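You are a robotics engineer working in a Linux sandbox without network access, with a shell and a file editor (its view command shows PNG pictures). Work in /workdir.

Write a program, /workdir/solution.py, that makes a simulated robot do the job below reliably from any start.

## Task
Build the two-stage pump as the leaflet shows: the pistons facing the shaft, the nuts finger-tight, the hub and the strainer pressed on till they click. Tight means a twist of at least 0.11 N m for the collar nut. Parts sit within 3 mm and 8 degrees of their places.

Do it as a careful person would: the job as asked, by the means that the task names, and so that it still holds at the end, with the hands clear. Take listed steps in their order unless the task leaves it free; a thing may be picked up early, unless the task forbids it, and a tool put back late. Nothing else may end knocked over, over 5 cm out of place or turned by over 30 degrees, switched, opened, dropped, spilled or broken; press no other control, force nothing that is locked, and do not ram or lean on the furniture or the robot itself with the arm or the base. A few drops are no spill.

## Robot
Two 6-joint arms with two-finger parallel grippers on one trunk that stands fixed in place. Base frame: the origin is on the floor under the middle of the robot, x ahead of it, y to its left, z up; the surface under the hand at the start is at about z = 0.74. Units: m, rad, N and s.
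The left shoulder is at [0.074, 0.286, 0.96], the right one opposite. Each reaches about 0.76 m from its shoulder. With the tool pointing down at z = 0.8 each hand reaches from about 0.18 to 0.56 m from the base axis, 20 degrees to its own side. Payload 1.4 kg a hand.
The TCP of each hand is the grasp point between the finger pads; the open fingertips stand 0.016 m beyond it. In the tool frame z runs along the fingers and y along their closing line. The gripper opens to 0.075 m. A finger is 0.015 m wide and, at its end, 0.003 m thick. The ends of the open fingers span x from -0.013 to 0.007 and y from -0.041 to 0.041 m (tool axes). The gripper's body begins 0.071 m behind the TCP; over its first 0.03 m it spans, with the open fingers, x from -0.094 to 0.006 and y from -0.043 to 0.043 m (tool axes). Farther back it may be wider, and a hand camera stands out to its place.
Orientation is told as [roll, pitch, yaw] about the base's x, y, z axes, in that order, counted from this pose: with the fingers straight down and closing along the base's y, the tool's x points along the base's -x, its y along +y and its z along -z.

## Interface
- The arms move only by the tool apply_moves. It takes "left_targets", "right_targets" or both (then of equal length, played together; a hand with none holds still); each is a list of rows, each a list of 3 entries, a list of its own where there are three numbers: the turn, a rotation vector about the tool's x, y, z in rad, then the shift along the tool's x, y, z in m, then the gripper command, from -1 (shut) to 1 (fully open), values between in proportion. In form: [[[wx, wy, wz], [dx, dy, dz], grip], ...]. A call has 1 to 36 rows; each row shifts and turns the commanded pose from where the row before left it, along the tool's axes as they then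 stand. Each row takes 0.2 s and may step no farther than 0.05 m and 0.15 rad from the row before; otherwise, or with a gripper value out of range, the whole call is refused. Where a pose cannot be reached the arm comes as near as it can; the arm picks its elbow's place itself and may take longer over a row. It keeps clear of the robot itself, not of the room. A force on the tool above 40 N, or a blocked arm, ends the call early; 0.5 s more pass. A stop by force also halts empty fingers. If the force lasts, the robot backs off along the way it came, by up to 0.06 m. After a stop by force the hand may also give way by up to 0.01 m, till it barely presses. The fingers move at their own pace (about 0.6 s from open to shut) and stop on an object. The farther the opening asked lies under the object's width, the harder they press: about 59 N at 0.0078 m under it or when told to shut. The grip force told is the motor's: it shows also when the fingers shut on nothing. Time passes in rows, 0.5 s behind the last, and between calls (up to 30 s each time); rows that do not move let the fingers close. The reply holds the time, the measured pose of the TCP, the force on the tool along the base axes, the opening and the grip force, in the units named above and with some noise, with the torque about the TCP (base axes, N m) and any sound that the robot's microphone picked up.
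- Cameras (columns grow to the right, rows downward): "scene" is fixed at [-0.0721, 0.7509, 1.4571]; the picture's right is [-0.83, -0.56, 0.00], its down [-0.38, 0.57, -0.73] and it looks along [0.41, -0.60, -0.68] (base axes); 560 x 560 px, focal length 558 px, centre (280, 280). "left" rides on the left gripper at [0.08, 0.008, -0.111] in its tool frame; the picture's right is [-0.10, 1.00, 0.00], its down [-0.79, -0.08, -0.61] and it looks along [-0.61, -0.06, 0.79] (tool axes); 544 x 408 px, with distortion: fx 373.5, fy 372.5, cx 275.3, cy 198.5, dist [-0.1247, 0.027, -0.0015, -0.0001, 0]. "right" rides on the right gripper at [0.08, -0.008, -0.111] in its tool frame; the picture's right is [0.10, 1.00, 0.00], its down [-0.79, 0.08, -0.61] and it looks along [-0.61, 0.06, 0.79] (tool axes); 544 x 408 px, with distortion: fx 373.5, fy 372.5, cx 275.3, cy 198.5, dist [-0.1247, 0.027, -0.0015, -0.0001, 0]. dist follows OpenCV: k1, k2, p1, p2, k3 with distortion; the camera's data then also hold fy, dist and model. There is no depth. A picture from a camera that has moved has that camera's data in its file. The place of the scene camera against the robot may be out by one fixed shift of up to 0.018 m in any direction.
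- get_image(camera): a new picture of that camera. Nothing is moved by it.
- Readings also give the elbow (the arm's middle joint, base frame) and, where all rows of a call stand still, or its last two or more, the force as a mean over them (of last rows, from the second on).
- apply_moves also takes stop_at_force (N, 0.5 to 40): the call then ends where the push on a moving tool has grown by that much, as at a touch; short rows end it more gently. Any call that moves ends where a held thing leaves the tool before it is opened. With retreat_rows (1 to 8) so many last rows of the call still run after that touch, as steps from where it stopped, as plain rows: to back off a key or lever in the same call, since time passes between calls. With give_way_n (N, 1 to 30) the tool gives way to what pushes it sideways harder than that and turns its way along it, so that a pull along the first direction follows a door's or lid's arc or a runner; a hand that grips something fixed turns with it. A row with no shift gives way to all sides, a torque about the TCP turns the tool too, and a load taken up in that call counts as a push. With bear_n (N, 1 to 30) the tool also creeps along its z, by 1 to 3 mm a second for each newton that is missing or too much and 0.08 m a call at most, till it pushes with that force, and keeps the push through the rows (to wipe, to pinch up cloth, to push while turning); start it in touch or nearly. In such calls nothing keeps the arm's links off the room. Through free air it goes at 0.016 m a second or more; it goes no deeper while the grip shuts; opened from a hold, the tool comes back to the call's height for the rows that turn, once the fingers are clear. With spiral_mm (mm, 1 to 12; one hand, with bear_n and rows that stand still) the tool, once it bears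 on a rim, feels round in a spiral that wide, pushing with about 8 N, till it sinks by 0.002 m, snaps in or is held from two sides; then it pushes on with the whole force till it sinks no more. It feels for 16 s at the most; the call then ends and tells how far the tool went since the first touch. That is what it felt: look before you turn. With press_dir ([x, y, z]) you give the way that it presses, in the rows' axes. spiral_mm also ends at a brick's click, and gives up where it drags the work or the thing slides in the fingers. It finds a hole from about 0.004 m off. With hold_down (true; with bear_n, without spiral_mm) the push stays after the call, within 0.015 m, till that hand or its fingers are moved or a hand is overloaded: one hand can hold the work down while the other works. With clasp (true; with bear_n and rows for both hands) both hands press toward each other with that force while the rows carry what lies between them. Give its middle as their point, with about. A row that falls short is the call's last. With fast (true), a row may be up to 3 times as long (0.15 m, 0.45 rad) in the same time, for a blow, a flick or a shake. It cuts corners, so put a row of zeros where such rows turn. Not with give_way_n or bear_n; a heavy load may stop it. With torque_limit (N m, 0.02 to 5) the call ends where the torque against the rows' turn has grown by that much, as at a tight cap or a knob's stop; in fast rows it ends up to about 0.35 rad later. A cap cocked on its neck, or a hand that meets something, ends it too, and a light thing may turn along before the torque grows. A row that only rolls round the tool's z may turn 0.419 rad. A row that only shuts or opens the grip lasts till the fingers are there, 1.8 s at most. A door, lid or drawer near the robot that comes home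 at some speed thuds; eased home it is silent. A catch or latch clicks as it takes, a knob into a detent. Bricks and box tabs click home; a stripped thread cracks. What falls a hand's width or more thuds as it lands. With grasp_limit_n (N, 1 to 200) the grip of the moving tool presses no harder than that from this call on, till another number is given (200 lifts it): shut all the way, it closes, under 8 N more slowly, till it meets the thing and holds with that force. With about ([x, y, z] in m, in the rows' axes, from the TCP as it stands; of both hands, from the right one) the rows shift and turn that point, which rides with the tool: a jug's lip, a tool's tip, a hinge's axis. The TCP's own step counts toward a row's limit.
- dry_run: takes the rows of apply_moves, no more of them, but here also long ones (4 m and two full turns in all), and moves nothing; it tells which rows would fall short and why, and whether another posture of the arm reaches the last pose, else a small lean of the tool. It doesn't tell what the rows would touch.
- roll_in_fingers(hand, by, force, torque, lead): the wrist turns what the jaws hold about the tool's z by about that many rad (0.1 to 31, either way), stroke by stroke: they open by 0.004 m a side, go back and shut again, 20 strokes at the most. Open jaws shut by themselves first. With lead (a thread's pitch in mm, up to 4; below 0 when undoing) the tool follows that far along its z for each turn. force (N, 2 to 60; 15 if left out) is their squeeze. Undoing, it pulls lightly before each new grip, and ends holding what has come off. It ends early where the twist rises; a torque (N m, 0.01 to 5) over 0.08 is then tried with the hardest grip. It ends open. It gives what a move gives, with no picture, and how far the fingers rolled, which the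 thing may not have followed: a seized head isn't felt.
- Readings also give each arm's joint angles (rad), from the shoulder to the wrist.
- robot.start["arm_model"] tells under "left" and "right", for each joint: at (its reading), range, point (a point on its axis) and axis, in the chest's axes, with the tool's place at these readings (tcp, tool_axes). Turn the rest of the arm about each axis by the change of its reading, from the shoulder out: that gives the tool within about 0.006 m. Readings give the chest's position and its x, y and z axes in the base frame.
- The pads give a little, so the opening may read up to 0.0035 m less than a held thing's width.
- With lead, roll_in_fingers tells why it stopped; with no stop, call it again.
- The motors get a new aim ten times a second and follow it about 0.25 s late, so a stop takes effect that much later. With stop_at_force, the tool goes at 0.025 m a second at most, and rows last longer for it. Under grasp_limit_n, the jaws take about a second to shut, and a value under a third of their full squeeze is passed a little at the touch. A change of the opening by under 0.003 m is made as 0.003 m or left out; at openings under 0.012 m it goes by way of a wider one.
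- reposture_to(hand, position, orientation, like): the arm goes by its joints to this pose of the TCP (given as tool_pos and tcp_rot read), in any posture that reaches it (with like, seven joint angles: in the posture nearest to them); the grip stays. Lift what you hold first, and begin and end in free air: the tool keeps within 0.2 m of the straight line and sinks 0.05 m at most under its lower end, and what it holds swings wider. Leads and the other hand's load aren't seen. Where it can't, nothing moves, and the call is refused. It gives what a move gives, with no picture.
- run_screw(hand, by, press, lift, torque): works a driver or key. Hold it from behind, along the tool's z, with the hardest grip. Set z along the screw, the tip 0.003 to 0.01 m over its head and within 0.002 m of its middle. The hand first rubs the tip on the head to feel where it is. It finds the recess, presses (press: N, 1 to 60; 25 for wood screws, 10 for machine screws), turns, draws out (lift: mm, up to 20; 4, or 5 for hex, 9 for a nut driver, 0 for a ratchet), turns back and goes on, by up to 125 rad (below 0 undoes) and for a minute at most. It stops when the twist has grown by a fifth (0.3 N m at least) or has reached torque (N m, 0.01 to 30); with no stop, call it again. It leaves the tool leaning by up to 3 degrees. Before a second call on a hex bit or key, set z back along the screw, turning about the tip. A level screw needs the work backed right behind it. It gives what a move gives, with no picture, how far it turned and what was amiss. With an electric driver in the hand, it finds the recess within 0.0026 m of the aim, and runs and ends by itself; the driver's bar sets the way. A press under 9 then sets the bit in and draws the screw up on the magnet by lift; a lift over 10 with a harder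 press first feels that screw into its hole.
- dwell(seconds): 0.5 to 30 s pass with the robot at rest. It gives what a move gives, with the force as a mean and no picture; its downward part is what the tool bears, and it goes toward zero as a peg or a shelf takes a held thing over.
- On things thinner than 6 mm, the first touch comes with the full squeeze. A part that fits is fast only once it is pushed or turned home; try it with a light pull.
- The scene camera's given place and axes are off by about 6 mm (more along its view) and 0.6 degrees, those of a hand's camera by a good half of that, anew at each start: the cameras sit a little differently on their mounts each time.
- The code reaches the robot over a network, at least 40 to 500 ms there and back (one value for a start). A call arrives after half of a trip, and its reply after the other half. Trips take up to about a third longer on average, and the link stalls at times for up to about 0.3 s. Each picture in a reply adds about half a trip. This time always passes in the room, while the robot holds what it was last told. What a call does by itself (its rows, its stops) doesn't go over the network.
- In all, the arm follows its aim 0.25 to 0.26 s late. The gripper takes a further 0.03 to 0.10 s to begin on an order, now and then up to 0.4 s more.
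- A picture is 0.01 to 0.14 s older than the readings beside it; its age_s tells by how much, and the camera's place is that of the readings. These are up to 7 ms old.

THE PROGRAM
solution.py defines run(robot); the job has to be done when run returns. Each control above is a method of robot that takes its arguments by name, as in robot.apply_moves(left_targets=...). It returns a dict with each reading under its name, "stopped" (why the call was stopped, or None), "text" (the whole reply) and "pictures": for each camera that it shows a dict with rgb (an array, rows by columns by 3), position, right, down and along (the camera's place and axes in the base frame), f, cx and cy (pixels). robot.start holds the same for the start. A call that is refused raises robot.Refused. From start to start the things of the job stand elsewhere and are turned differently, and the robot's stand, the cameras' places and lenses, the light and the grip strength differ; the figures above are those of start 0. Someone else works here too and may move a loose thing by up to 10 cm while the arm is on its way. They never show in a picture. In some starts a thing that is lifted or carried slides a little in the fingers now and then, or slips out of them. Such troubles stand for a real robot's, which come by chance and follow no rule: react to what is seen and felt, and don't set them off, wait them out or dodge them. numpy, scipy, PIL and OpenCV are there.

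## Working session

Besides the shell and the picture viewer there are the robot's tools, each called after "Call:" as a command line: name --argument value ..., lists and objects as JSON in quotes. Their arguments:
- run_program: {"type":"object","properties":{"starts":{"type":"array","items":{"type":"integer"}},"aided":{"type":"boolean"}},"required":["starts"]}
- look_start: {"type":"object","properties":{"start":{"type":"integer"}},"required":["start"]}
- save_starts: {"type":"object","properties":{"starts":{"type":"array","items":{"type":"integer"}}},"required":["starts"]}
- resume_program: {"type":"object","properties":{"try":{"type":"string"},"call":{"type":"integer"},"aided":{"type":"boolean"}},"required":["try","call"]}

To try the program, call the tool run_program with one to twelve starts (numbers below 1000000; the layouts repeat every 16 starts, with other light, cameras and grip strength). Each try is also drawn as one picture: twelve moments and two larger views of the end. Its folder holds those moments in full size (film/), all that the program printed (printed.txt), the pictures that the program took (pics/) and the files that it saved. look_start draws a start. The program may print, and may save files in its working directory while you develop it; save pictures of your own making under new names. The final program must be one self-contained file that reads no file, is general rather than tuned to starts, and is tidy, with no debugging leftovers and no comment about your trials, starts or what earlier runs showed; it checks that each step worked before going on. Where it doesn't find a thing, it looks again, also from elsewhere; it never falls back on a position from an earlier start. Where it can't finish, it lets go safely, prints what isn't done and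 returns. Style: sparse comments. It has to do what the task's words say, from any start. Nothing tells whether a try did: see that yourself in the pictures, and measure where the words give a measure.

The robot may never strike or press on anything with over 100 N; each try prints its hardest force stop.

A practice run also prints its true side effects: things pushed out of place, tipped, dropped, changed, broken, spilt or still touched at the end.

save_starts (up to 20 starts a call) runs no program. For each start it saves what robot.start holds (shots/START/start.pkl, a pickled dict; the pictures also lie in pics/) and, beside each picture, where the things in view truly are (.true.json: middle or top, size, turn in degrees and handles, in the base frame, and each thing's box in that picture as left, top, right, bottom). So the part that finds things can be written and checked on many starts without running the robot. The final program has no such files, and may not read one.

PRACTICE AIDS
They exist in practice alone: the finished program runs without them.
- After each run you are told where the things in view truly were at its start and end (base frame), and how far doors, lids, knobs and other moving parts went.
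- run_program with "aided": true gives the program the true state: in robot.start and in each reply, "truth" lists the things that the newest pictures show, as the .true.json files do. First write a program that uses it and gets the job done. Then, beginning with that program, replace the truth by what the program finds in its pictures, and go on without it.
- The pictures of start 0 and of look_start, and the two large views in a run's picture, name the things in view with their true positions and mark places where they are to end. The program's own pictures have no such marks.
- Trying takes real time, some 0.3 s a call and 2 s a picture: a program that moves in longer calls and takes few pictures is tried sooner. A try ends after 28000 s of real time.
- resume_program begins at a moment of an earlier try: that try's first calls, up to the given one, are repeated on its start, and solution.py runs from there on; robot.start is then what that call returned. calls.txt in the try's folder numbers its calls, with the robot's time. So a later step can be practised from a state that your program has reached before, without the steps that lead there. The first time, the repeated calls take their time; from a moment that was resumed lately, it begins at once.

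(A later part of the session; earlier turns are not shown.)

View /workdir/tmp/v.png

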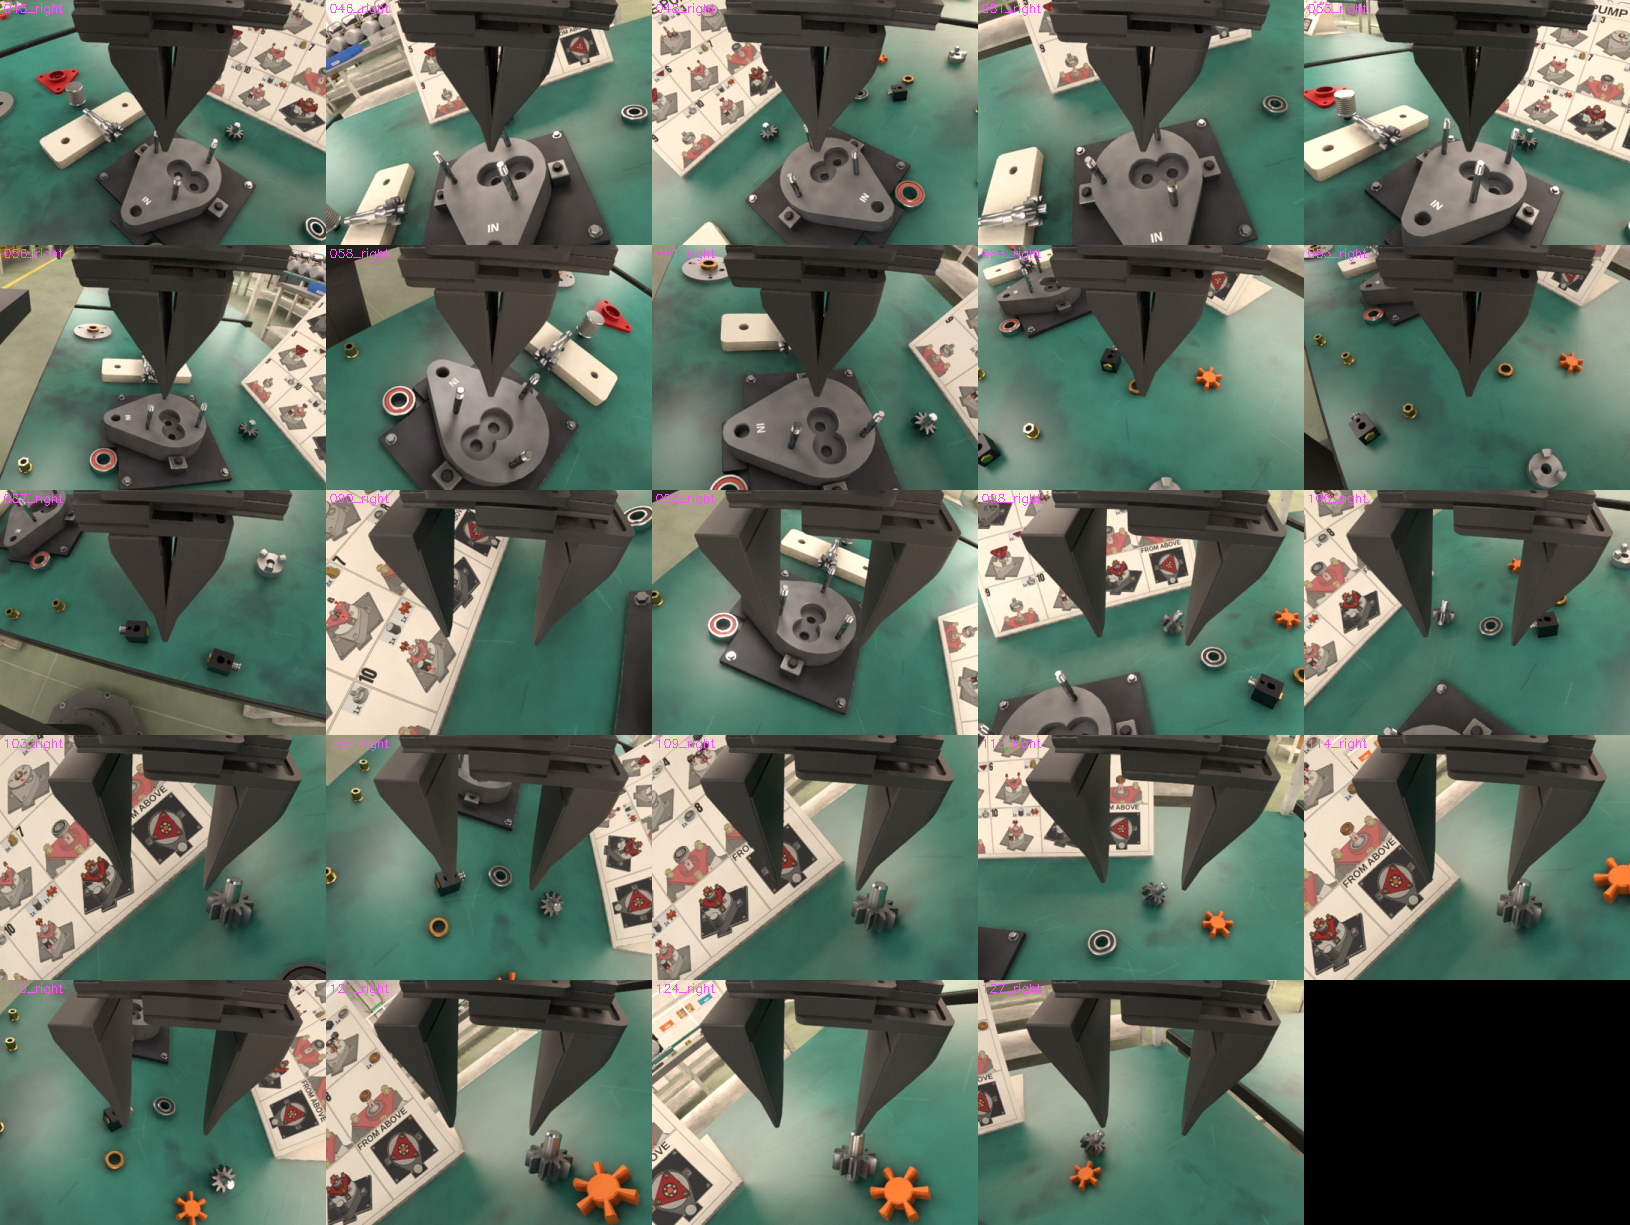

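```bash
cd /workdir; cat src/75_handle.py
```

```text
# ---------------------------------------------------------------- taking, setting down and fitting one part

def squash(tool, middle, share):
    """How rubber gives way between the fingers."""
    about = frame(middle, tool[:3, :3])
    return about @ np.diag([1 + share / 2, 1 - share, 1, 1]) @ inv(about)


class Handler:
    def __init__(self, survey, planner):
        self.survey, self.planner, self.scene, self.arms = survey, planner, survey.scene, survey.arms

    def see_part(self, arm, view, part, spread):
        """Fits a resting part and tells whether it may still be there; its error in height is put down to the arm."""
        others = self.survey.nearby(arm, view, [part])
        if view.clear(carry(part.pose, part.kind.crown), others).mean() < 0.3:
            note("  hidden")  #dbg
            return True
        fit = refit(view, part.kind, part.pose, others, spread)
        note("  part", fit.quality, fit.weakest, fit.count, fit.state * 1e3)  #dbg
        show(view, "part", [(view, part.kind.shape, fit.move @ part.pose, others)])  #dbg
        if fit.quality < 0.33 - glare(part.kind) * 0.7 or fit.count < 40:
            return False
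        upright, part.pose = part.upright, fit.move @ part.pose
        if part.kind is PLATE:
            spin_plate(view, part, others)
        if upright:
            part.pose = shifted(part.pose, -Z * fit.state[2])
            arm.offset = frame(-Z * fit.state[2]) @ arm.offset
        return True

    def see_held(self, arm, view, loose=False, needed=True):
        """Fits the part in the fingers, where it may have slid."""
        part, kind, pose = arm.load, arm.load.kind, view.tool @ arm.hold
        axis = pose[:3, 2] if abs(arm.hold[1, 2]) < 0.8 else -view.tool[:3, 2]
        across = unit(np.cross(view.tool[:3, 1], axis))
        about = frame(carry(view.tool, Z * 0.01), np.c_[across, np.cross(axis, across), axis])
        others, spin, fits = self.survey.nearby(arm, view, [part]), 2 if kind.period else 0, []
        for share in (0, 0.04, 0.08) if kind is SPIDER else (0,):
            sights = [(view, kind.shape, squash(view.tool, carry(pose, kind.shape.middle), share) @ pose, others)]
            fits.append((Fit(sights, about, sizes((1.2, 0.4, 1.2), (0.3, 0.8, spin)), (5, 3, 2)), sights))
        note("  squash", [pair[0].quality for pair in fits]) if kind is SPIDER else 0  #dbg
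        fit, sights = max(fits, key=lambda pair: pair[0].quality)
        slid = best_fit(sights, about, sizes((2.5, 0.4, 2.5), (0.3, 0.8, spin)), (5, 3, 2), scatter(sizes((1.5, 0, 2), 0), 6))
        sigma = sizes((3, 2, 3), (15, 5, 8)) if loose else sizes((3, 0.5, 4), (0.5, 6, 2 * spin))
        wide = best_fit(sights, about, sigma, (10, 6, 3, 2), scatter(sigma, 24 if loose or fit.quality < 0.4 else 4))
        note("  held", fit.quality, fit.count, fit.state * 1e3, "slid", slid.quality, "wide", wide.quality, wide.state * 1e3)  #dbg
        for other in (slid, wide):
            if other.quality > fit.quality + 0.04 + (0.004 if loose else 0.012) * norm(other.state[3:5]) / DEG:
                fit = other
        part.pose = fit.move @ pose
        if kind is PLATE:
            part.pose = Fit([(view, PLATE_HOLES, part.pose, others + [(PLATE_BOSS, part.pose)])], part.pose,
                            sizes(0, (0, 0, 2)), (5, 3, 2)).move @ part.pose
        show(view, "held", [(view, kind.shape, part.pose, others)])  #dbg
        if fit.quality > 0.25:
            arm.hold = inv(view.tool) @ part.pose
        elif needed:
            raise Trouble(f"the {kind.name} isn't seen in the hand")
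        return fit.quality > 0.25

    def see_fitted(self, arm, view, part):
        """Follows a fitted part, which may lean and turn in its play."""
        kind, others = part.kind, self.survey.nearby(arm, view, [part])
        if kind is SHAFT and not self.scene.fitted(ECCENTRIC):
            spin_shaft(view, part, others)
        sigma = sizes(0.3, (0.7, 0.7, 4 if kind.period else 0))
        starts = [sizes(0, (0, 0, turn)) for turn in ((0, 9, -9, 18) if kind in (IDLER, HUB) else (0,))]
        if kind is NUT:
            sigma = sizes((0.3, 0.3, 4), (0, 0, 20))
            starts = [sizes((0, 0, drop), (0, 0, turn)) for drop in (0, -2.5) for turn in (0, 20, -20)]
        fit = best_fit([(view, kind.shape, part.pose, others)], part.pose, sigma, (6, 3, 2), starts)
        note("  fitted", kind.name, fit.quality, fit.count, fit.state * 1e3, untwist(inv(self.scene.pump) @ fit.move @ part.pose) * 1e3)  #dbg
        show(view, "fitted", [(view, kind.shape, fit.move @ part.pose, others)])  #dbg
        if kind is NUT and fit.quality < 0.5 and self.askew(view, part, others, fit.quality):
            return False
        if fit.quality > 0.3:
            part.pose = fit.move @ part.pose
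        return fit.quality > 0.3

    def askew(self, view, nut, others, square):
        """Tells whether a nut only hangs on its stud's tip, and then counts it as loose again."""
        tip = frame(np.r_[nut.pose[:2, 3], self.scene.on_pump(z=95)[2, 3]])
        pose = flat(*tip[:2, 3], tip[2, 3] - 2.5 * MM)
        starts = [untwist(frame(rotation=rot(np.r_[polar(tilt * DEG, way), 0]) @ rot(Z * spin * DEG)))
                  for tilt in (9, 26) for way in turns(45) for spin in (-15, 15)]
        fit = best_fit([(view, NUT.shape, pose, others)], tip, sizes(1.5, (25, 25, 30)), (8, 5, 3, 2), starts)
        middle = carry(inv(pose) @ fit.move @ pose, NUT.shape.middle)
        note("  askew", fit.quality, middle * 1e3, tilt_of(fit.move @ pose) / DEG)  #dbg
        if fit.quality > max(square + 0.12, 0.42) and norm(middle[:2]) > 1.6 * MM:
            nut.pose, nut.fitted = fit.move @ pose, False
            self.scene.sort_out()
        return not nut.fitted

    def approach(self, plan):
        """Looks at the part from above; tells whether the plan still holds."""
        arm, part, scene = plan.arm, plan.part, self.scene
        relief, pose, opening = scene.relief(), part.pose @ plan.grasp.pose, plan.grasp.opening + 0.03
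        self.survey.make_way(arm, relief)
        least = max(relief.rise(pose[None], hand_cloud(min(opening, SPAN)), MARGIN)[0], 0) + HEADROOM
        above = [shifted(pose, Z * height) for height in np.linspace(max(least + 0.007, 0.045), least, 5)]
        arm.travel(above[np.argmax(np.minimum(arm.chain.solve(above)[1], -0.02))], relief, opening)
        view = arm.look()
        self.survey.locate(arm, view)
        seen = take_stock(view, scene, close=True)
        show(view, "stock", [(view, *other.solid, ()) for other in scene.loose()])  #dbg
        note("  seen", [other.kind.name for other in seen], gaps((part.pose @ plan.grasp.pose)[None], pose[None])[0] * 1e3)  #dbg
        if part not in scene.parts or part not in seen and not self.see_part(arm, view, part, 5):
            part.belief *= part in seen
            scene.sort_out()
            self.survey.search(part.kind, part.middle)
            return False
        cost = pose_costs(arm, part.kind, part.pose[None], [plan.grasp], scene.relief([part]))[0, 0]
        moved = gaps((part.pose @ plan.grasp.pose)[None], pose[None])[0]
        return cost < plan.cost + 0.8 and norm(moved[:3]) < 0.02 and norm(moved[3:]) < 0.25

    def hover(self, arm, part, grasp):
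        """Brings the fingertips just over the part and looks at it closely; gives the pose of the grasp."""
        pose = part.pose @ grasp.pose
        arm.failures.append(pose)
        height = max(self.scene.relief().rise(pose[None], hand_cloud(grasp.opening), 8)[0], 0) + 5 * MM
        arm.grip = grip_for(grasp.opening)
        arm.nudge(shifted(pose, Z * height))
        for _ in range(2):
            if not self.see_part(arm, arm.look(), part, 2.5):
                raise Trouble(f"the {part.kind.name} isn't where it was")
            pose = part.pose @ grasp.pose
            far = norm(arm.gap(pose)[:2]) > 4 * MM
            arm.settle(shifted(pose, Z * height), MM, 3)
            if not far:
                break
        return pose

    def grab(self, arm, part, grasp):
        pose = self.hover(arm, part, grasp)
        if arm.sink(pose) > 2.5 * MM:
            raise Trouble(f"the fingers meet something by the {part.kind.name}")
        hold, squeeze = inv(arm.pose) @ part.pose, 6 if part.kind is SPIDER else 200
        hold[1, 3] = inv(grasp.pose)[1, 3]
        tips_over = grasp.skew and abs((grasp.slant @ hold)[1, 3]) < 6 * MM
        arm.shut(min(squeeze, 8) if tips_over else squeeze)
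        note("  closed", arm.opening * 1e3, grasp.width * 1e3, grasp.skew * 1e3, untwist(inv(arm.pose) @ part.pose @ grasp.pose) * 1e3, arm.force)  #dbg
        under, over = (8 if part.kind is SPIDER else 6) * MM, grasp.skew + (3 if part.upright else 5.5) * MM
        if not max(grasp.width - under, 1.5 * MM) < arm.opening < grasp.width + over:
            self.back_off(arm, part, grasp)
            raise Trouble(f"the fingers miss the {part.kind.name}")
        arm.take(part, hold, grasp)
        arm.shift(Z * 0.012)
        if arm.squeeze < squeeze:
            arm.shut(squeeze)
            note("  squeezed", arm.opening * 1e3)  #dbg
        arm.check_load()
        if grasp.skew and arm.opening < grasp.width + grasp.skew / 2 - MM:
            arm.hold = grasp.slant @ hold
        self.see_held(arm, arm.look(), loose=grasp.price > 0.9)
        arm.failures.pop()

    def back_off(self, arm, part, grasp):
        """After a grasp in vain, looks at the place again, and elsewhere too if it has misled before."""
        self.scene.misses += [(part.kind, part.middle)] * (arm.opening < 1.5 * MM)
        arm.open(grasp.opening)
        self.withdraw(arm, part)
        self.survey.review(part)
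        part.belief = min(part.belief, self.scene.trust(part))
        self.scene.sort_out()
        if part.kind in self.scene.missing():
            self.survey.search(part.kind, part.middle)

    def drag(self, arm, part, hook, way):
        arm.sink(shifted(self.hover(arm, part, hook), Z * 4 * MM), MM)
        arm.press(3, 0.008)
        start = arm.pose
        arm.press(2, aims=between(arm.aim, shifted(arm.aim, way), 0.006))
        note("  dragged", way * 1e3, (arm.pose - start)[:3, 3] * 1e3, (start - part.pose @ hook.pose)[:3, 3] * 1e3, arm.force, sounds(arm))  #dbg
        part.pose, part.range = shifted(part.pose, (arm.pose - start)[:3, 3] * [1, 1, 0]), 0.3
        self.scene.sort_out()
        arm.relax()
        self.withdraw(arm, part)

    @staticmethod
    def withdraw(arm, part):
        rise = Relief([carry(part.pose, part.kind.skin)]).rise(arm.pose[None], arm.cloud(), 8)[0]
        arm.rise(max(rise, 0) + 8 * MM)

    def release(self, arm, fast=False):
        """A part that sits fast is let go as the push ends, so that the hand can't lever it out."""
        part = arm.load
        arm.grip = grip_for(arm.passing) if fast else arm.grip
        arm.relax()
        part.pose = arm.pose @ arm.hold
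        arm.open(arm.passing)
        arm.load = None
        self.withdraw(arm, part)

    def set_down(self, arm, goal):
        part, relief = arm.load, self.scene.relief([arm.load])
        arm.travel(shifted(goal, Z * 0.015) @ inv(arm.hold), relief)
        seen = self.see_held(arm, arm.look(), needed=False)
        arm.settle(shifted(goal, Z * 0.008) @ inv(arm.hold), 2 * MM)
        arm.press(4, 0.014)
        arm.check_load()
        note("  down", self.height(arm, goal) * 1e3)  #dbg
        self.release(arm)
        part.pose = shifted(goal, (part.pose[:3, 3] - goal[:3, 3]) * [1, 1, 0])
        part.belief, part.range, part.spins = 5.0, 0.3, 0.0
        self.scene.sort_out()
        if not (seen and part.upright):
            self.doubt(part)

    def doubt(self, part):
        """Notes that a part may have rolled on since it was let go."""
        part.belief = 0.9
        self.scene.astray.add(part.kind)
        self.scene.sort_out()

    def let_go(self, arm):
        """Lowers what the arm holds onto whatever is under it."""
        part = arm.load
        for _ in range(2):
            arm.press(4, 0.08)
        self.release(arm)
        self.doubt(part)

    def put_aside(self, arm, seat=None):
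        """Sets down what the arm holds, upright if it can."""
        part, planner = arm.load, self.planner
        plan = seat and seat.kind is part.kind and planner.place(arm, *planner.stages(part, seat))
        plan = plan or planner.place(arm, *planner.stands(part))
        plan = plan or planner.place(arm, *planner.stands(part, tilt_of(arm.pose @ arm.hold)))
        if plan:
            self.set_down(arm, plan.goal)
        else:
            self.let_go(arm)

    def fetch(self, seat, parts=None):
        """Ends with a part held so that it can go to the seat. Given parts are only stood where that is easy."""
        watched = None
        for _ in range(10):
            if not self.scene.loose(seat.kind):
                self.survey.search(seat.kind, self.scene.pump[:3, 3])
            loose = self.scene.loose(seat.kind)
            in_the_way = [part for part in loose if self.scene.by_pump(part, 0.07)]
            if not (plan := self.planner.choose(seat, parts or in_the_way or loose, not parts)):
                self.survey.review((parts or in_the_way or loose)[0])
                raise Trouble(f"no way is found to take the {seat.kind.name}")
            arm, part, way = plan.arm, plan.part, (plan.goal - plan.part.pose)[:3, 3]
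            note(part.kind.name, arm.side, plan.cost, plan.final, "tool", (part.pose @ plan.grasp.pose)[2, :2] / -DEG, part.middle, plan.grasp.width * 1e3)  #dbg
            gap = arm.gap(part.pose @ plan.grasp.pose)
            there = watched == (arm, part) and norm(gap[:2]) < 0.015 and norm(gap[3:]) < 0.3
            watched = None if there or self.approach(plan) else (arm, part)
            if watched and parts and part not in self.scene.parts:
                return None
            if watched:
                continue
            if not plan.grasp.width:
                self.drag(arm, part, plan.grasp, way)
                continue
            self.grab(arm, part, plan.grasp)
            direct = plan.final and self.planner.place(arm, seat.goals, seat=seat)
            if direct:
                return direct
            planned = not plan.final and self.planner.place(arm, plan.goal[None])
            if planned and planned.cost < plan.cost:
                self.set_down(arm, plan.goal)
            else:
                self.put_aside(arm, seat)
            if parts and part in parts and part.upright:
                return None
        raise Trouble(f"the {seat.kind.name} can't be taken")

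    @staticmethod
    def height(arm, goal):
        return (arm.pose @ arm.hold)[2, 3] - goal[2, 3] + max(arm.force[2], 0) / RIGIDITY

    def sight(self, arm, seat):
        """Sees pump, held part and seat anew; gives the goal."""
        arm.check_load()
        view = arm.look()
        self.survey.locate(arm, view)
        self.see_held(arm, view)
        if seat.kind is SHAFT:
            spin_shaft(view, arm.load, self.survey.nearby(arm, view, [arm.load]))
            arm.hold = inv(view.tool) @ arm.load.pose
            self.see_held(arm, view)
        if seat.anchor:
            before = seat.anchor.pose
            self.see_fitted(arm, view, seat.anchor)
            seat.follow(seat.anchor.pose @ inv(before))
        return seat.nearest(arm.load.pose)

    def align(self, arm, seat, offset, within):
        """Brings the held part to that offset from its seat, by what the camera sees of both."""
        for _ in range(3):
            goal = self.sight(arm, seat)
            gap = gaps(shifted(goal, offset)[None], (arm.pose @ arm.hold)[None])[0]
            note("  align", gap * 1e3)  #dbg
            if norm(gap[:2]) < within and norm(gap[3:]) < 25 * within:
                break
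            arm.settle(shifted(goal, offset) @ inv(arm.hold), 0.7 * within, 4)
            if norm(gap[:2]) < 2 * within and norm(gap[3:]) < 50 * within:
                break
        return goal

    def lower(self, arm, goal, short):
        """Presses lightly for as long as the part sinks; tells whether it has come near enough to the goal."""
        before = np.inf
        while before - 1.5 * MM > (height := self.height(arm, goal)) > short + 2.5 * MM:
            before = height
            arm.press(6, height)
            arm.check_load()
            note("  press", self.height(arm, goal) * 1e3, gaps(goal[None], (arm.pose @ arm.hold)[None])[0] * 1e3, arm.force, sounds(arm))  #dbg
        return height <= short + 2.5 * MM

    def mesh(self, arm, seat, goal):
        """Twists the shaft to and fro on the idler's teeth; failing that, the seat is turned for the next try."""
        arm.press(6, aims=[turned(arm.aim, Z * angle, goal[:3, 3]) for angle in np.r_[0:16:4, 16:-16:-4, -16:1:4] * DEG])
        note("  mesh", self.height(arm, goal) * 1e3, arm.force, sounds(arm))  #dbg
        if self.lower(arm, goal, seat.short):
            return True
        seat.goals = seat.goals @ flat(yaw=SHAFT.period / 4)
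        return False

    def insert(self, arm, seat, goal):
        """Lowers the held part till it bears on its seat; gives the goal. Later tries allow for the hand's drift
        on its way down, and aim a little long or short, as the camera judges distance least well."""
        part, relief = arm.load, self.scene.relief([arm.load])
        height = max(relief.rise(goal[None], part.kind.cloud, 4)[0], seat.mouth) + 7 * MM
        arm.travel(shifted(goal, Z * height) @ inv(arm.hold), relief)
        goal, height = self.align(arm, seat, Z * height, 1.2 * MM), seat.mouth + 3 * MM
        arm.sink(shifted(goal, Z * height) @ inv(arm.hold))
        ahead, drift = unit((goal - arm.pose @ arm.mount)[:3, 3] * [1, 1, 0]), np.zeros(3)
        for attempt, beyond in enumerate(np.array([0, 0, 1.2, -1.2, 2.4, -2.4]) * MM):
            height = max(height, self.height(arm, goal))
            goal = self.align(arm, seat, Z * height + ahead * beyond - drift, 0.5 * MM)
            if self.lower(arm, goal, seat.short):
                return goal
            miss = (arm.pose @ arm.hold - goal)[:3, 3] * [1, 1, 0] - ahead * beyond
            drift += 0.7 * miss * (norm(miss) < 3.5 * MM)
            if part.kind is SHAFT and self.mesh(arm, seat, goal):
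                return goal
            arm.press(8 + 3 * (attempt % 3), spiral_mm=2 + min(attempt, 3))
            note("  spiral", self.height(arm, goal) * 1e3, arm.force, sounds(arm))  #dbg
            if self.lower(arm, goal, seat.short):
                return goal
            height = self.height(arm, goal) + 3 * MM
            arm.relax()
            arm.shift(Z * 4 * MM)
        raise Trouble(f"the {part.kind.name} doesn't go into its place")

    def push(self, part, width, force):
        """Pushes a fitted part home with the fingertips `width` apart; gives the arm that did."""
        top, others = part.kind.height / MM, self.scene.relief([part])
        grasps = [grasp for pitch in PITCHES for grasp in Grip(width, top, top + 8, slack=0).grasps(turns(15), pitch * DEG)]
        poses, plans = part.pose @ poses_of(grasps), []
        for arm in self.arms:
            cost = pose_costs(arm, part.kind, part.pose[None], grasps, others)[0] + 0.3 * norm(gaps(poses, arm.pose[None]))
            plans.append(Plan(cost.min(), arm, part, grasps[cost.argmin()], poses[cost.argmin()]))
        if not (plan := cheapest(plans)):
            raise Failure(f"no hand has room to push the {part.kind.name} home")
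        arm, relief, above = plan.arm, self.scene.relief(), shifted(plan.goal, Z * 0.012)
        self.survey.make_way(arm, relief)
        arm.travel(above, relief, width * MM)
        self.survey.locate(arm, arm.look())
        arm.settle(above, MM, 3)
        arm.press(force, 0.012)
        height = max(arm.force[2], 0) / RIGIDITY - arm.gap(plan.goal)[2]
        note("  pushed", height * 1e3, arm.force, sounds(arm))  #dbg
        arm.relax()
        arm.rise(0.015)
        if height > 2.5 * MM:
            raise Trouble(f"the {part.kind.name} isn't home")
        return arm

    def inspect(self, part, arm):
        """Looks at a fitted part, from elsewhere if need be; tells whether it has stayed in its place."""
        survey, relief = self.survey, self.scene.relief()
        rise = max(relief.rise(arm.aim[None], hand_cloud(SPAN), 6)[0] + 5 * MM, 0)
        arm.travel(shifted(arm.aim, Z * rise), relief, SPAN)
        for yaw in (None, 0, 50, -50):
            if view := arm.look() if yaw is None else survey.peek(arm, part.middle, yaw, 0.91):
                survey.locate(arm, view)
                if self.see_fitted(arm, view, part) or not part.fitted:
                    return part.fitted
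        self.scene.lose(part)
        survey.search(part.kind, part.middle)
        return False

    def recover(self):
        """Frees the hands after a mishap."""
        for arm in self.arms:
            part = arm.load
            if part and arm.holding:
                self.put_aside(arm)
            elif part:
                arm.load, part.pose = None, arm.pose @ arm.hold
                self.scene.lose(part)
                arm.rise(0.05)
                self.survey.search(part.kind, part.middle)
            rise = self.scene.relief().rise(arm.pose[None], arm.cloud(), MARGIN)[0]
            if rise > 0:
                arm.rise(rise + HEADROOM)
```

```bash
cd /workdir; cat src/70_survey.py
```

```text
# ---------------------------------------------------------------- looking around

def heading_of(arm, point):
    away = np.asarray(point)[:2] - arm.chain.shoulder[:2]
    return math.atan2(away[1], away[0])


def gaze(arm, point, height, rotation):
    """The tool pose at that height from which the camera sees the point beside the fingertips."""
    ray, eye = rotation @ [-0.42, 0, 0.91], rotation @ arm.mount[:3, 3]
    return frame(point - ray * (point[2] - height - eye[2]) / ray[2] - eye, rotation)


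def leaning(heading, yaw, outward, sideways=0.0):
    return rot(Z * heading) @ rot([sideways, -outward, 0]) @ rot(Z * yaw) @ DOWN


def scan_for_pump(view):
    """Likely poses of the pump housing, the best first."""
    offsets = np.mgrid[-0.16:0.16:0.004, -0.2:0.2:0.004].reshape(2, -1).T
    found, layers = [], view.layers()
    for yaw in np.arange(-20, 21, 5) * DEG:
        pose = flat(0.45, 0.04, TABLE, yaw)
        _, points, _, normals, _ = (column[::4] for column in view.edges(HOUSING, pose))
        score = np.zeros(len(offsets))
        for some in batches(len(offsets)):
            pixels = view.pixels(points + np.pad(offsets[some], ((0, 0), (0, 1)))[:, None])
            cell = np.clip(np.round(pixels), 0, np.array(view.rgb.shape[1::-1]) - 1).astype(int)
            score[some] = (layers[layer_of(normals), cell[..., 1], cell[..., 0]] * view.shows(pixels)).mean(1)
        for _ in range(3):
            k = score.argmax()
            found.append((score[k], shifted(pose, np.r_[offsets[k], 0])))
            score[norm(offsets - offsets[k]) < 0.015] = -1
    return [pose for _, pose in sorted(found, key=lambda pair: -pair[0])[:10]]


class Survey:
    """Finds the pump, measures both arms against it, and finds the parts."""

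    def __init__(self, arms, scene):
        self.arms, self.scene, self.views, self.round = arms, scene, [], 0
        self.blanket = Relief([slab(0.1, 0.7, -0.7, 0.7, 0.86), slab(0.66, 0.9, -0.7, 0.7, 0.95),
                               slab(0.71, 0.9, -0.7, 0.7, 1.05)], scene.ground)

    def cover(self):
        """Heights that also clear the parts whose places aren't known."""
        return self.blanket if self.scene.pump is None else Relief(self.scene.skins(()), self.blanket)

    def park(self, arm, relief):
        heading = math.copysign(55 * DEG, arm.chain.shoulder[1])
        pose = frame(np.r_[arm.chain.shoulder[:2] + polar(0.27, heading), 0.96], leaning(heading, 0, 0.1))
        if norm(arm.pose[:3, 3] - pose[:3, 3]) > 0.03:
            arm.travel(pose, relief)

    def make_way(self, arm, relief):
        for other in self.arms:
            if other is not arm:
                self.park(other, relief)

    def visit(self, arm, pose):
        """The view from a tool pose, or None if the arm can't get there."""
        for known in (False, True)[:1 + bool(self.scene.parts)]:
            with contextlib.suppress(Trouble):
                relief = self.scene.relief() if known else self.cover()
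                self.make_way(arm, relief)
                arm.travel(pose, relief)
                return arm.look()
        return None

    def peek(self, arm, point, yaw, height, outward=0.0, sideways=0.0):
        poses = np.array([gaze(arm, point, height, leaning(heading_of(arm, point), yaw * DEG, outward + more, sideways))
                          for more in np.arange(0, 0.5, 0.05)])
        able = np.flatnonzero(arm.chain.solve(poses)[1] > 0.05)
        return self.visit(arm, poses[able[0]]) if len(able) else None

    def measure_camera(self, arm):
        views = [arm.look()]
        for width in (0.04, 0.015):
            arm.open(width)
            views.append(arm.look())
        quality = arm.find_mount(views)
        note("mount", arm.side, quality, untwist(inv(twist(arm.told_mounts[0])) @ arm.mount) * 1e3)  #dbg
        arm.open(0)
        arm.sight = arm.look()

    def first_sight(self, arm, view):
        """Fits the pump while the arm's errors are still unknown."""
        fits = []
        for pose in scan_for_pump(view):
            about = pose @ frame(Z * 0.03)
            fit = best_fit([(view, HOUSING, pose, ())], about, sizes(20, 4), (12, 8, 5, 3, 2), scatter(sizes(4, 3), 4), 0.55)
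            fits.append((fit.quality, fit.move @ pose))
            if fit.quality > 0.55:
                break
        quality, pose = max(fits, key=lambda pair: pair[0])
        note("first sight", arm.side, quality, untwist(pose))  #dbg
        if quality < 0.47:
            return False
        if self.scene.pump is None:
            self.scene.pump = flat(*pose[:2, 3], TABLE, yaw_of(pose))
        fit = Fit([(view, HOUSING, pose, ())], frame(view.tool[:3, 3]), sizes(10, 3), (3, 2))
        arm.chain.learn(view.joints, view.reading, self.scene.pump @ inv(fit.move @ pose) @ view.tool, fit.info)
        return True

    def measure_arm(self, arm):
        rounds = [(0, 0.96, 0.15, 0), (-45, 0.89, 0.45, 0.1), (-90, 0.95, 0.1, -0.12), (-50, 0.9, -0.1, 0.12),
                  (-5, 0.89, 0.4, -0.12), (40, 0.97, 0.35, 0.15), (90, 0.9, 0.2, -0.05), (35, 0.9, 0.0, -0.12)]
        for stance in rounds:
            view = self.peek(arm, np.r_[(0.45, 0.04) if self.scene.pump is None else self.scene.pump[:2, 3], 0.78], *stance)
            if not view:
                continue
            self.views.append(copy.copy(view))
            if not arm.chain.sightings:
                self.first_sight(arm, view)
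                continue
            fit = best_fit([(view, HOUSING, self.scene.pump, ())], frame(view.tool[:3, 3]), sizes(10, 2),
                           (12, 8, 5, 3, 2), scatter(sizes(3, 1), 8), 0.55)
            note("pump", arm.side, fit.quality, fit.state * 1e3)  #dbg
            if fit.quality > 0.45:
                arm.adjust(view, fit)
        if len(arm.chain.sightings) < 4:
            raise Failure("the pump housing can't be found")

    def centre_on_robot(self):
        """Moves the pump in the model to where it leaves the shoulders at their given places."""
        given = np.array([arm.chain.shoulder for arm in self.arms])
        found = np.array([carry(arm.chain.base, arm.chain.shoulder) for arm in self.arms])
        turn = wrap(math.atan2(*np.diff(given, axis=0)[0, 1::-1]) - math.atan2(*np.diff(found, axis=0)[0, 1::-1]))
        move = flat(*given.mean(0)[:2], 0, turn) @ flat(*-found.mean(0)[:2])
        self.scene.pump = move @ self.scene.pump
        for arm in self.arms:
            arm.chain.rebase(move)
            arm.offset = np.eye(4)

    def worth(self, view, spots, tall=0.0):
        """How well a view shows each of the spots, with a part of that height on it."""
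        rays = view.pose[:3, 3] - spots
        seen = view.shows(view.pixels(spots + 0.02 * np.array([X, Y, -X, -Y, 2 * Z])[:, None])).all(0)
        seen &= view.clear(spots, [(HOUSING, self.scene.pump)])
        seen = seen * np.where(view.shows(view.pixels(spots + Z * tall * 0.8)), 1, 0.25)
        return seen * np.minimum(1, (0.31 / norm(rays)) ** 2 * unit(rays)[:, 2] / 0.8) * (norm(rays) < 0.4)

    def viewpoints(self, spots, need):
        """Arms and tool poses that show each of the spots as well as it needs."""
        options, worth = [], []
        tall = max((kind.height for kind in self.scene.missing()), default=0) if self.round else 0
        for arm in self.arms:
            poses = np.array([frame(np.r_[arm.chain.shoulder[:2] + polar(radius, heading), 0.91],
                                    leaning(heading, yaw * DEG, outward))
                              for heading in (np.arange(-90, 91, 15) + 6 * self.round % 15) * DEG
                              for radius in (0.2, 0.27, 0.34, 0.41, 0.48)
                              for yaw in np.arange(-80, 81, 40) + 17 * self.round % 40 - 17 for outward in (-0.25, 0, 0.25)])
            view = copy.copy(arm.sight)
            poses = poses[self.blanket.rise(poses, hand_cloud(0), MARGIN) < -0.01]
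            for pose in poses[strain(arm, poses, self.blanket) < 0.9]:
                view.pose = pose @ arm.mount
                options.append((arm, pose))
                worth.append(self.worth(view, spots, tall))
        worth, chosen = np.array(worth), []
        while (gain := np.minimum(worth, need).sum(1)).max() > 0.012 * len(spots):
            chosen.append(options[gain.argmax()])
            need = np.maximum(need - worth[gain.argmax()], 0)
            worth[gain.argmax()] = 0
        note("views", len(chosen), need.mean(), (need > 0.3).mean())  #dbg
        return sorted(chosen, key=lambda option: -heading_of(option[0], option[1][:, 3]) * option[0].chain.shoulder[1])

    def locate(self, arm, view, shift=3, turn=1):
        """Corrects the tool's pose by the pump, if the view shows enough of it."""
        scene = self.scene
        marks = [(HOUSING, scene.pump)] + [part.solid for kind in (PLATE, CARRIER) for part in scene.fitted(kind)]
        if not view.shows(view.pixels(carry(scene.pump, HOUSING.points[::20]))).mean() > 0.15:
            return False
        others = self.nearby(arm, view)
        sights = [(view, shape, pose, [other for other in others if other[1] is not pose]) for shape, pose in marks]
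        sigma = sizes(shift, turn)
        fit = best_fit(sights, frame(view.tool[:3, 3]), sigma, (9, 4, 2), scatter(sigma * 0.6, 4), 0.5)
        note("  pump", fit.quality, fit.count, fit.state * 1e3, fit.spread * 1e3)  #dbg
        found = fit.quality > 0.42 and fit.weakest > 0.25 and fit.count > 60
        if found:
            arm.adjust(view, fit)
        show(view, "pump", sights)  #dbg
        return found

    def nearby(self, arm, view, without=()):
        """The solids that may hide something in this arm's view."""
        held = [(arm.load.kind.shape, view.tool @ arm.hold)] if arm.load and arm.load not in without else []
        return held + [solid for solid in self.scene.solids([arm.load, *without])
                       if norm(solid[1][:2, 3] - view.tool[:2, 3]) < 0.16 + solid[0].radius]

    def tour(self, spots, need, done):
        """Looks over the spots till `done()` says that it is enough."""
        chosen = self.viewpoints(spots, need)
        self.round += 1
        for arm in sorted(self.arms, key=lambda arm: -sum(owner is arm for owner, _ in chosen)):
            for pose in (pose for owner, pose in chosen if owner is arm and not done()):
                if view := self.visit(arm, pose):
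                    self.locate(arm, view)
                    take_stock(view, self.scene)
                    show(view, "stock", [(view, *part.solid, ()) for part in self.scene.loose()])  #dbg
        return done()

    def spots(self, centre=(0.44, 0.03), span=(0.24, 0.53)):
        grid = np.mgrid[-span[0]:span[0]:0.025, -span[1]:span[1]:0.025].reshape(2, -1).T + centre
        grid = grid[np.array([self.scene.in_reach(spot) for spot in grid])]
        return np.c_[grid, self.scene.floor.heights[self.scene.floor.cells(grid)] + 0.012]

    def find_parts(self):
        scene, spots = self.scene, self.spots()
        need = np.full(len(spots), 0.75)
        while self.views:
            view = self.views.pop()
            view.arm.place(view)
            if len(self.views) % 2 and self.locate(view.arm, view):
                take_stock(view, scene)
                need = np.maximum(need - self.worth(view, spots) * 0.7, 0)
        for attempt in range(3):
            scene.astray = set(scene.missing() if attempt > 1 else ())
            if self.tour(spots, need, lambda: not scene.missing()):
                break
            note("missing", [kind.name for kind in scene.missing()])  #dbg
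            need = np.full(len(spots), 0.9)
        scene.patch = ConvexHull(np.vstack([carry(pose, shape.hull)[:, :2] for shape, pose in scene.solids()])).equations

    def review(self, part):
        """Looks afresh at a part and what is around it."""
        spots = self.spots(part.middle[:2], (0.05, 0.05))
        for other in self.scene.loose():
            other.range = np.inf
        if len(spots):
            self.tour(spots, np.full(len(spots), 1.0), lambda: False)

    def search(self, kind, place):
        """Looks for a part that has gone: first around its last place, then everywhere."""
        def done():
            return kind not in self.scene.missing()

        self.scene.astray.add(kind)
        note("SEARCH", kind.name, place)  #dbg
        for spots in (self.spots(place[:2], (0.08, 0.08)), self.spots(place[:2], (0.15, 0.15)), self.spots(), self.spots()):
            if done() or len(spots) and self.tour(spots, np.full(len(spots), 1.3), done):
                return
        if not self.scene.loose(kind):
            raise Failure(f"no {kind.name} can be found")

    def calibrate(self):
        for arm in self.arms:
            self.park(arm, self.blanket)
            self.measure_camera(arm)
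        for arm in self.arms:
            self.measure_arm(arm)
        for _ in range(3):
            self.centre_on_robot()
        self.scene.sort_out()
        note("pump at", untwist(self.scene.pump), [arm.chain.errors * 1e3 for arm in self.arms])  #dbg
```

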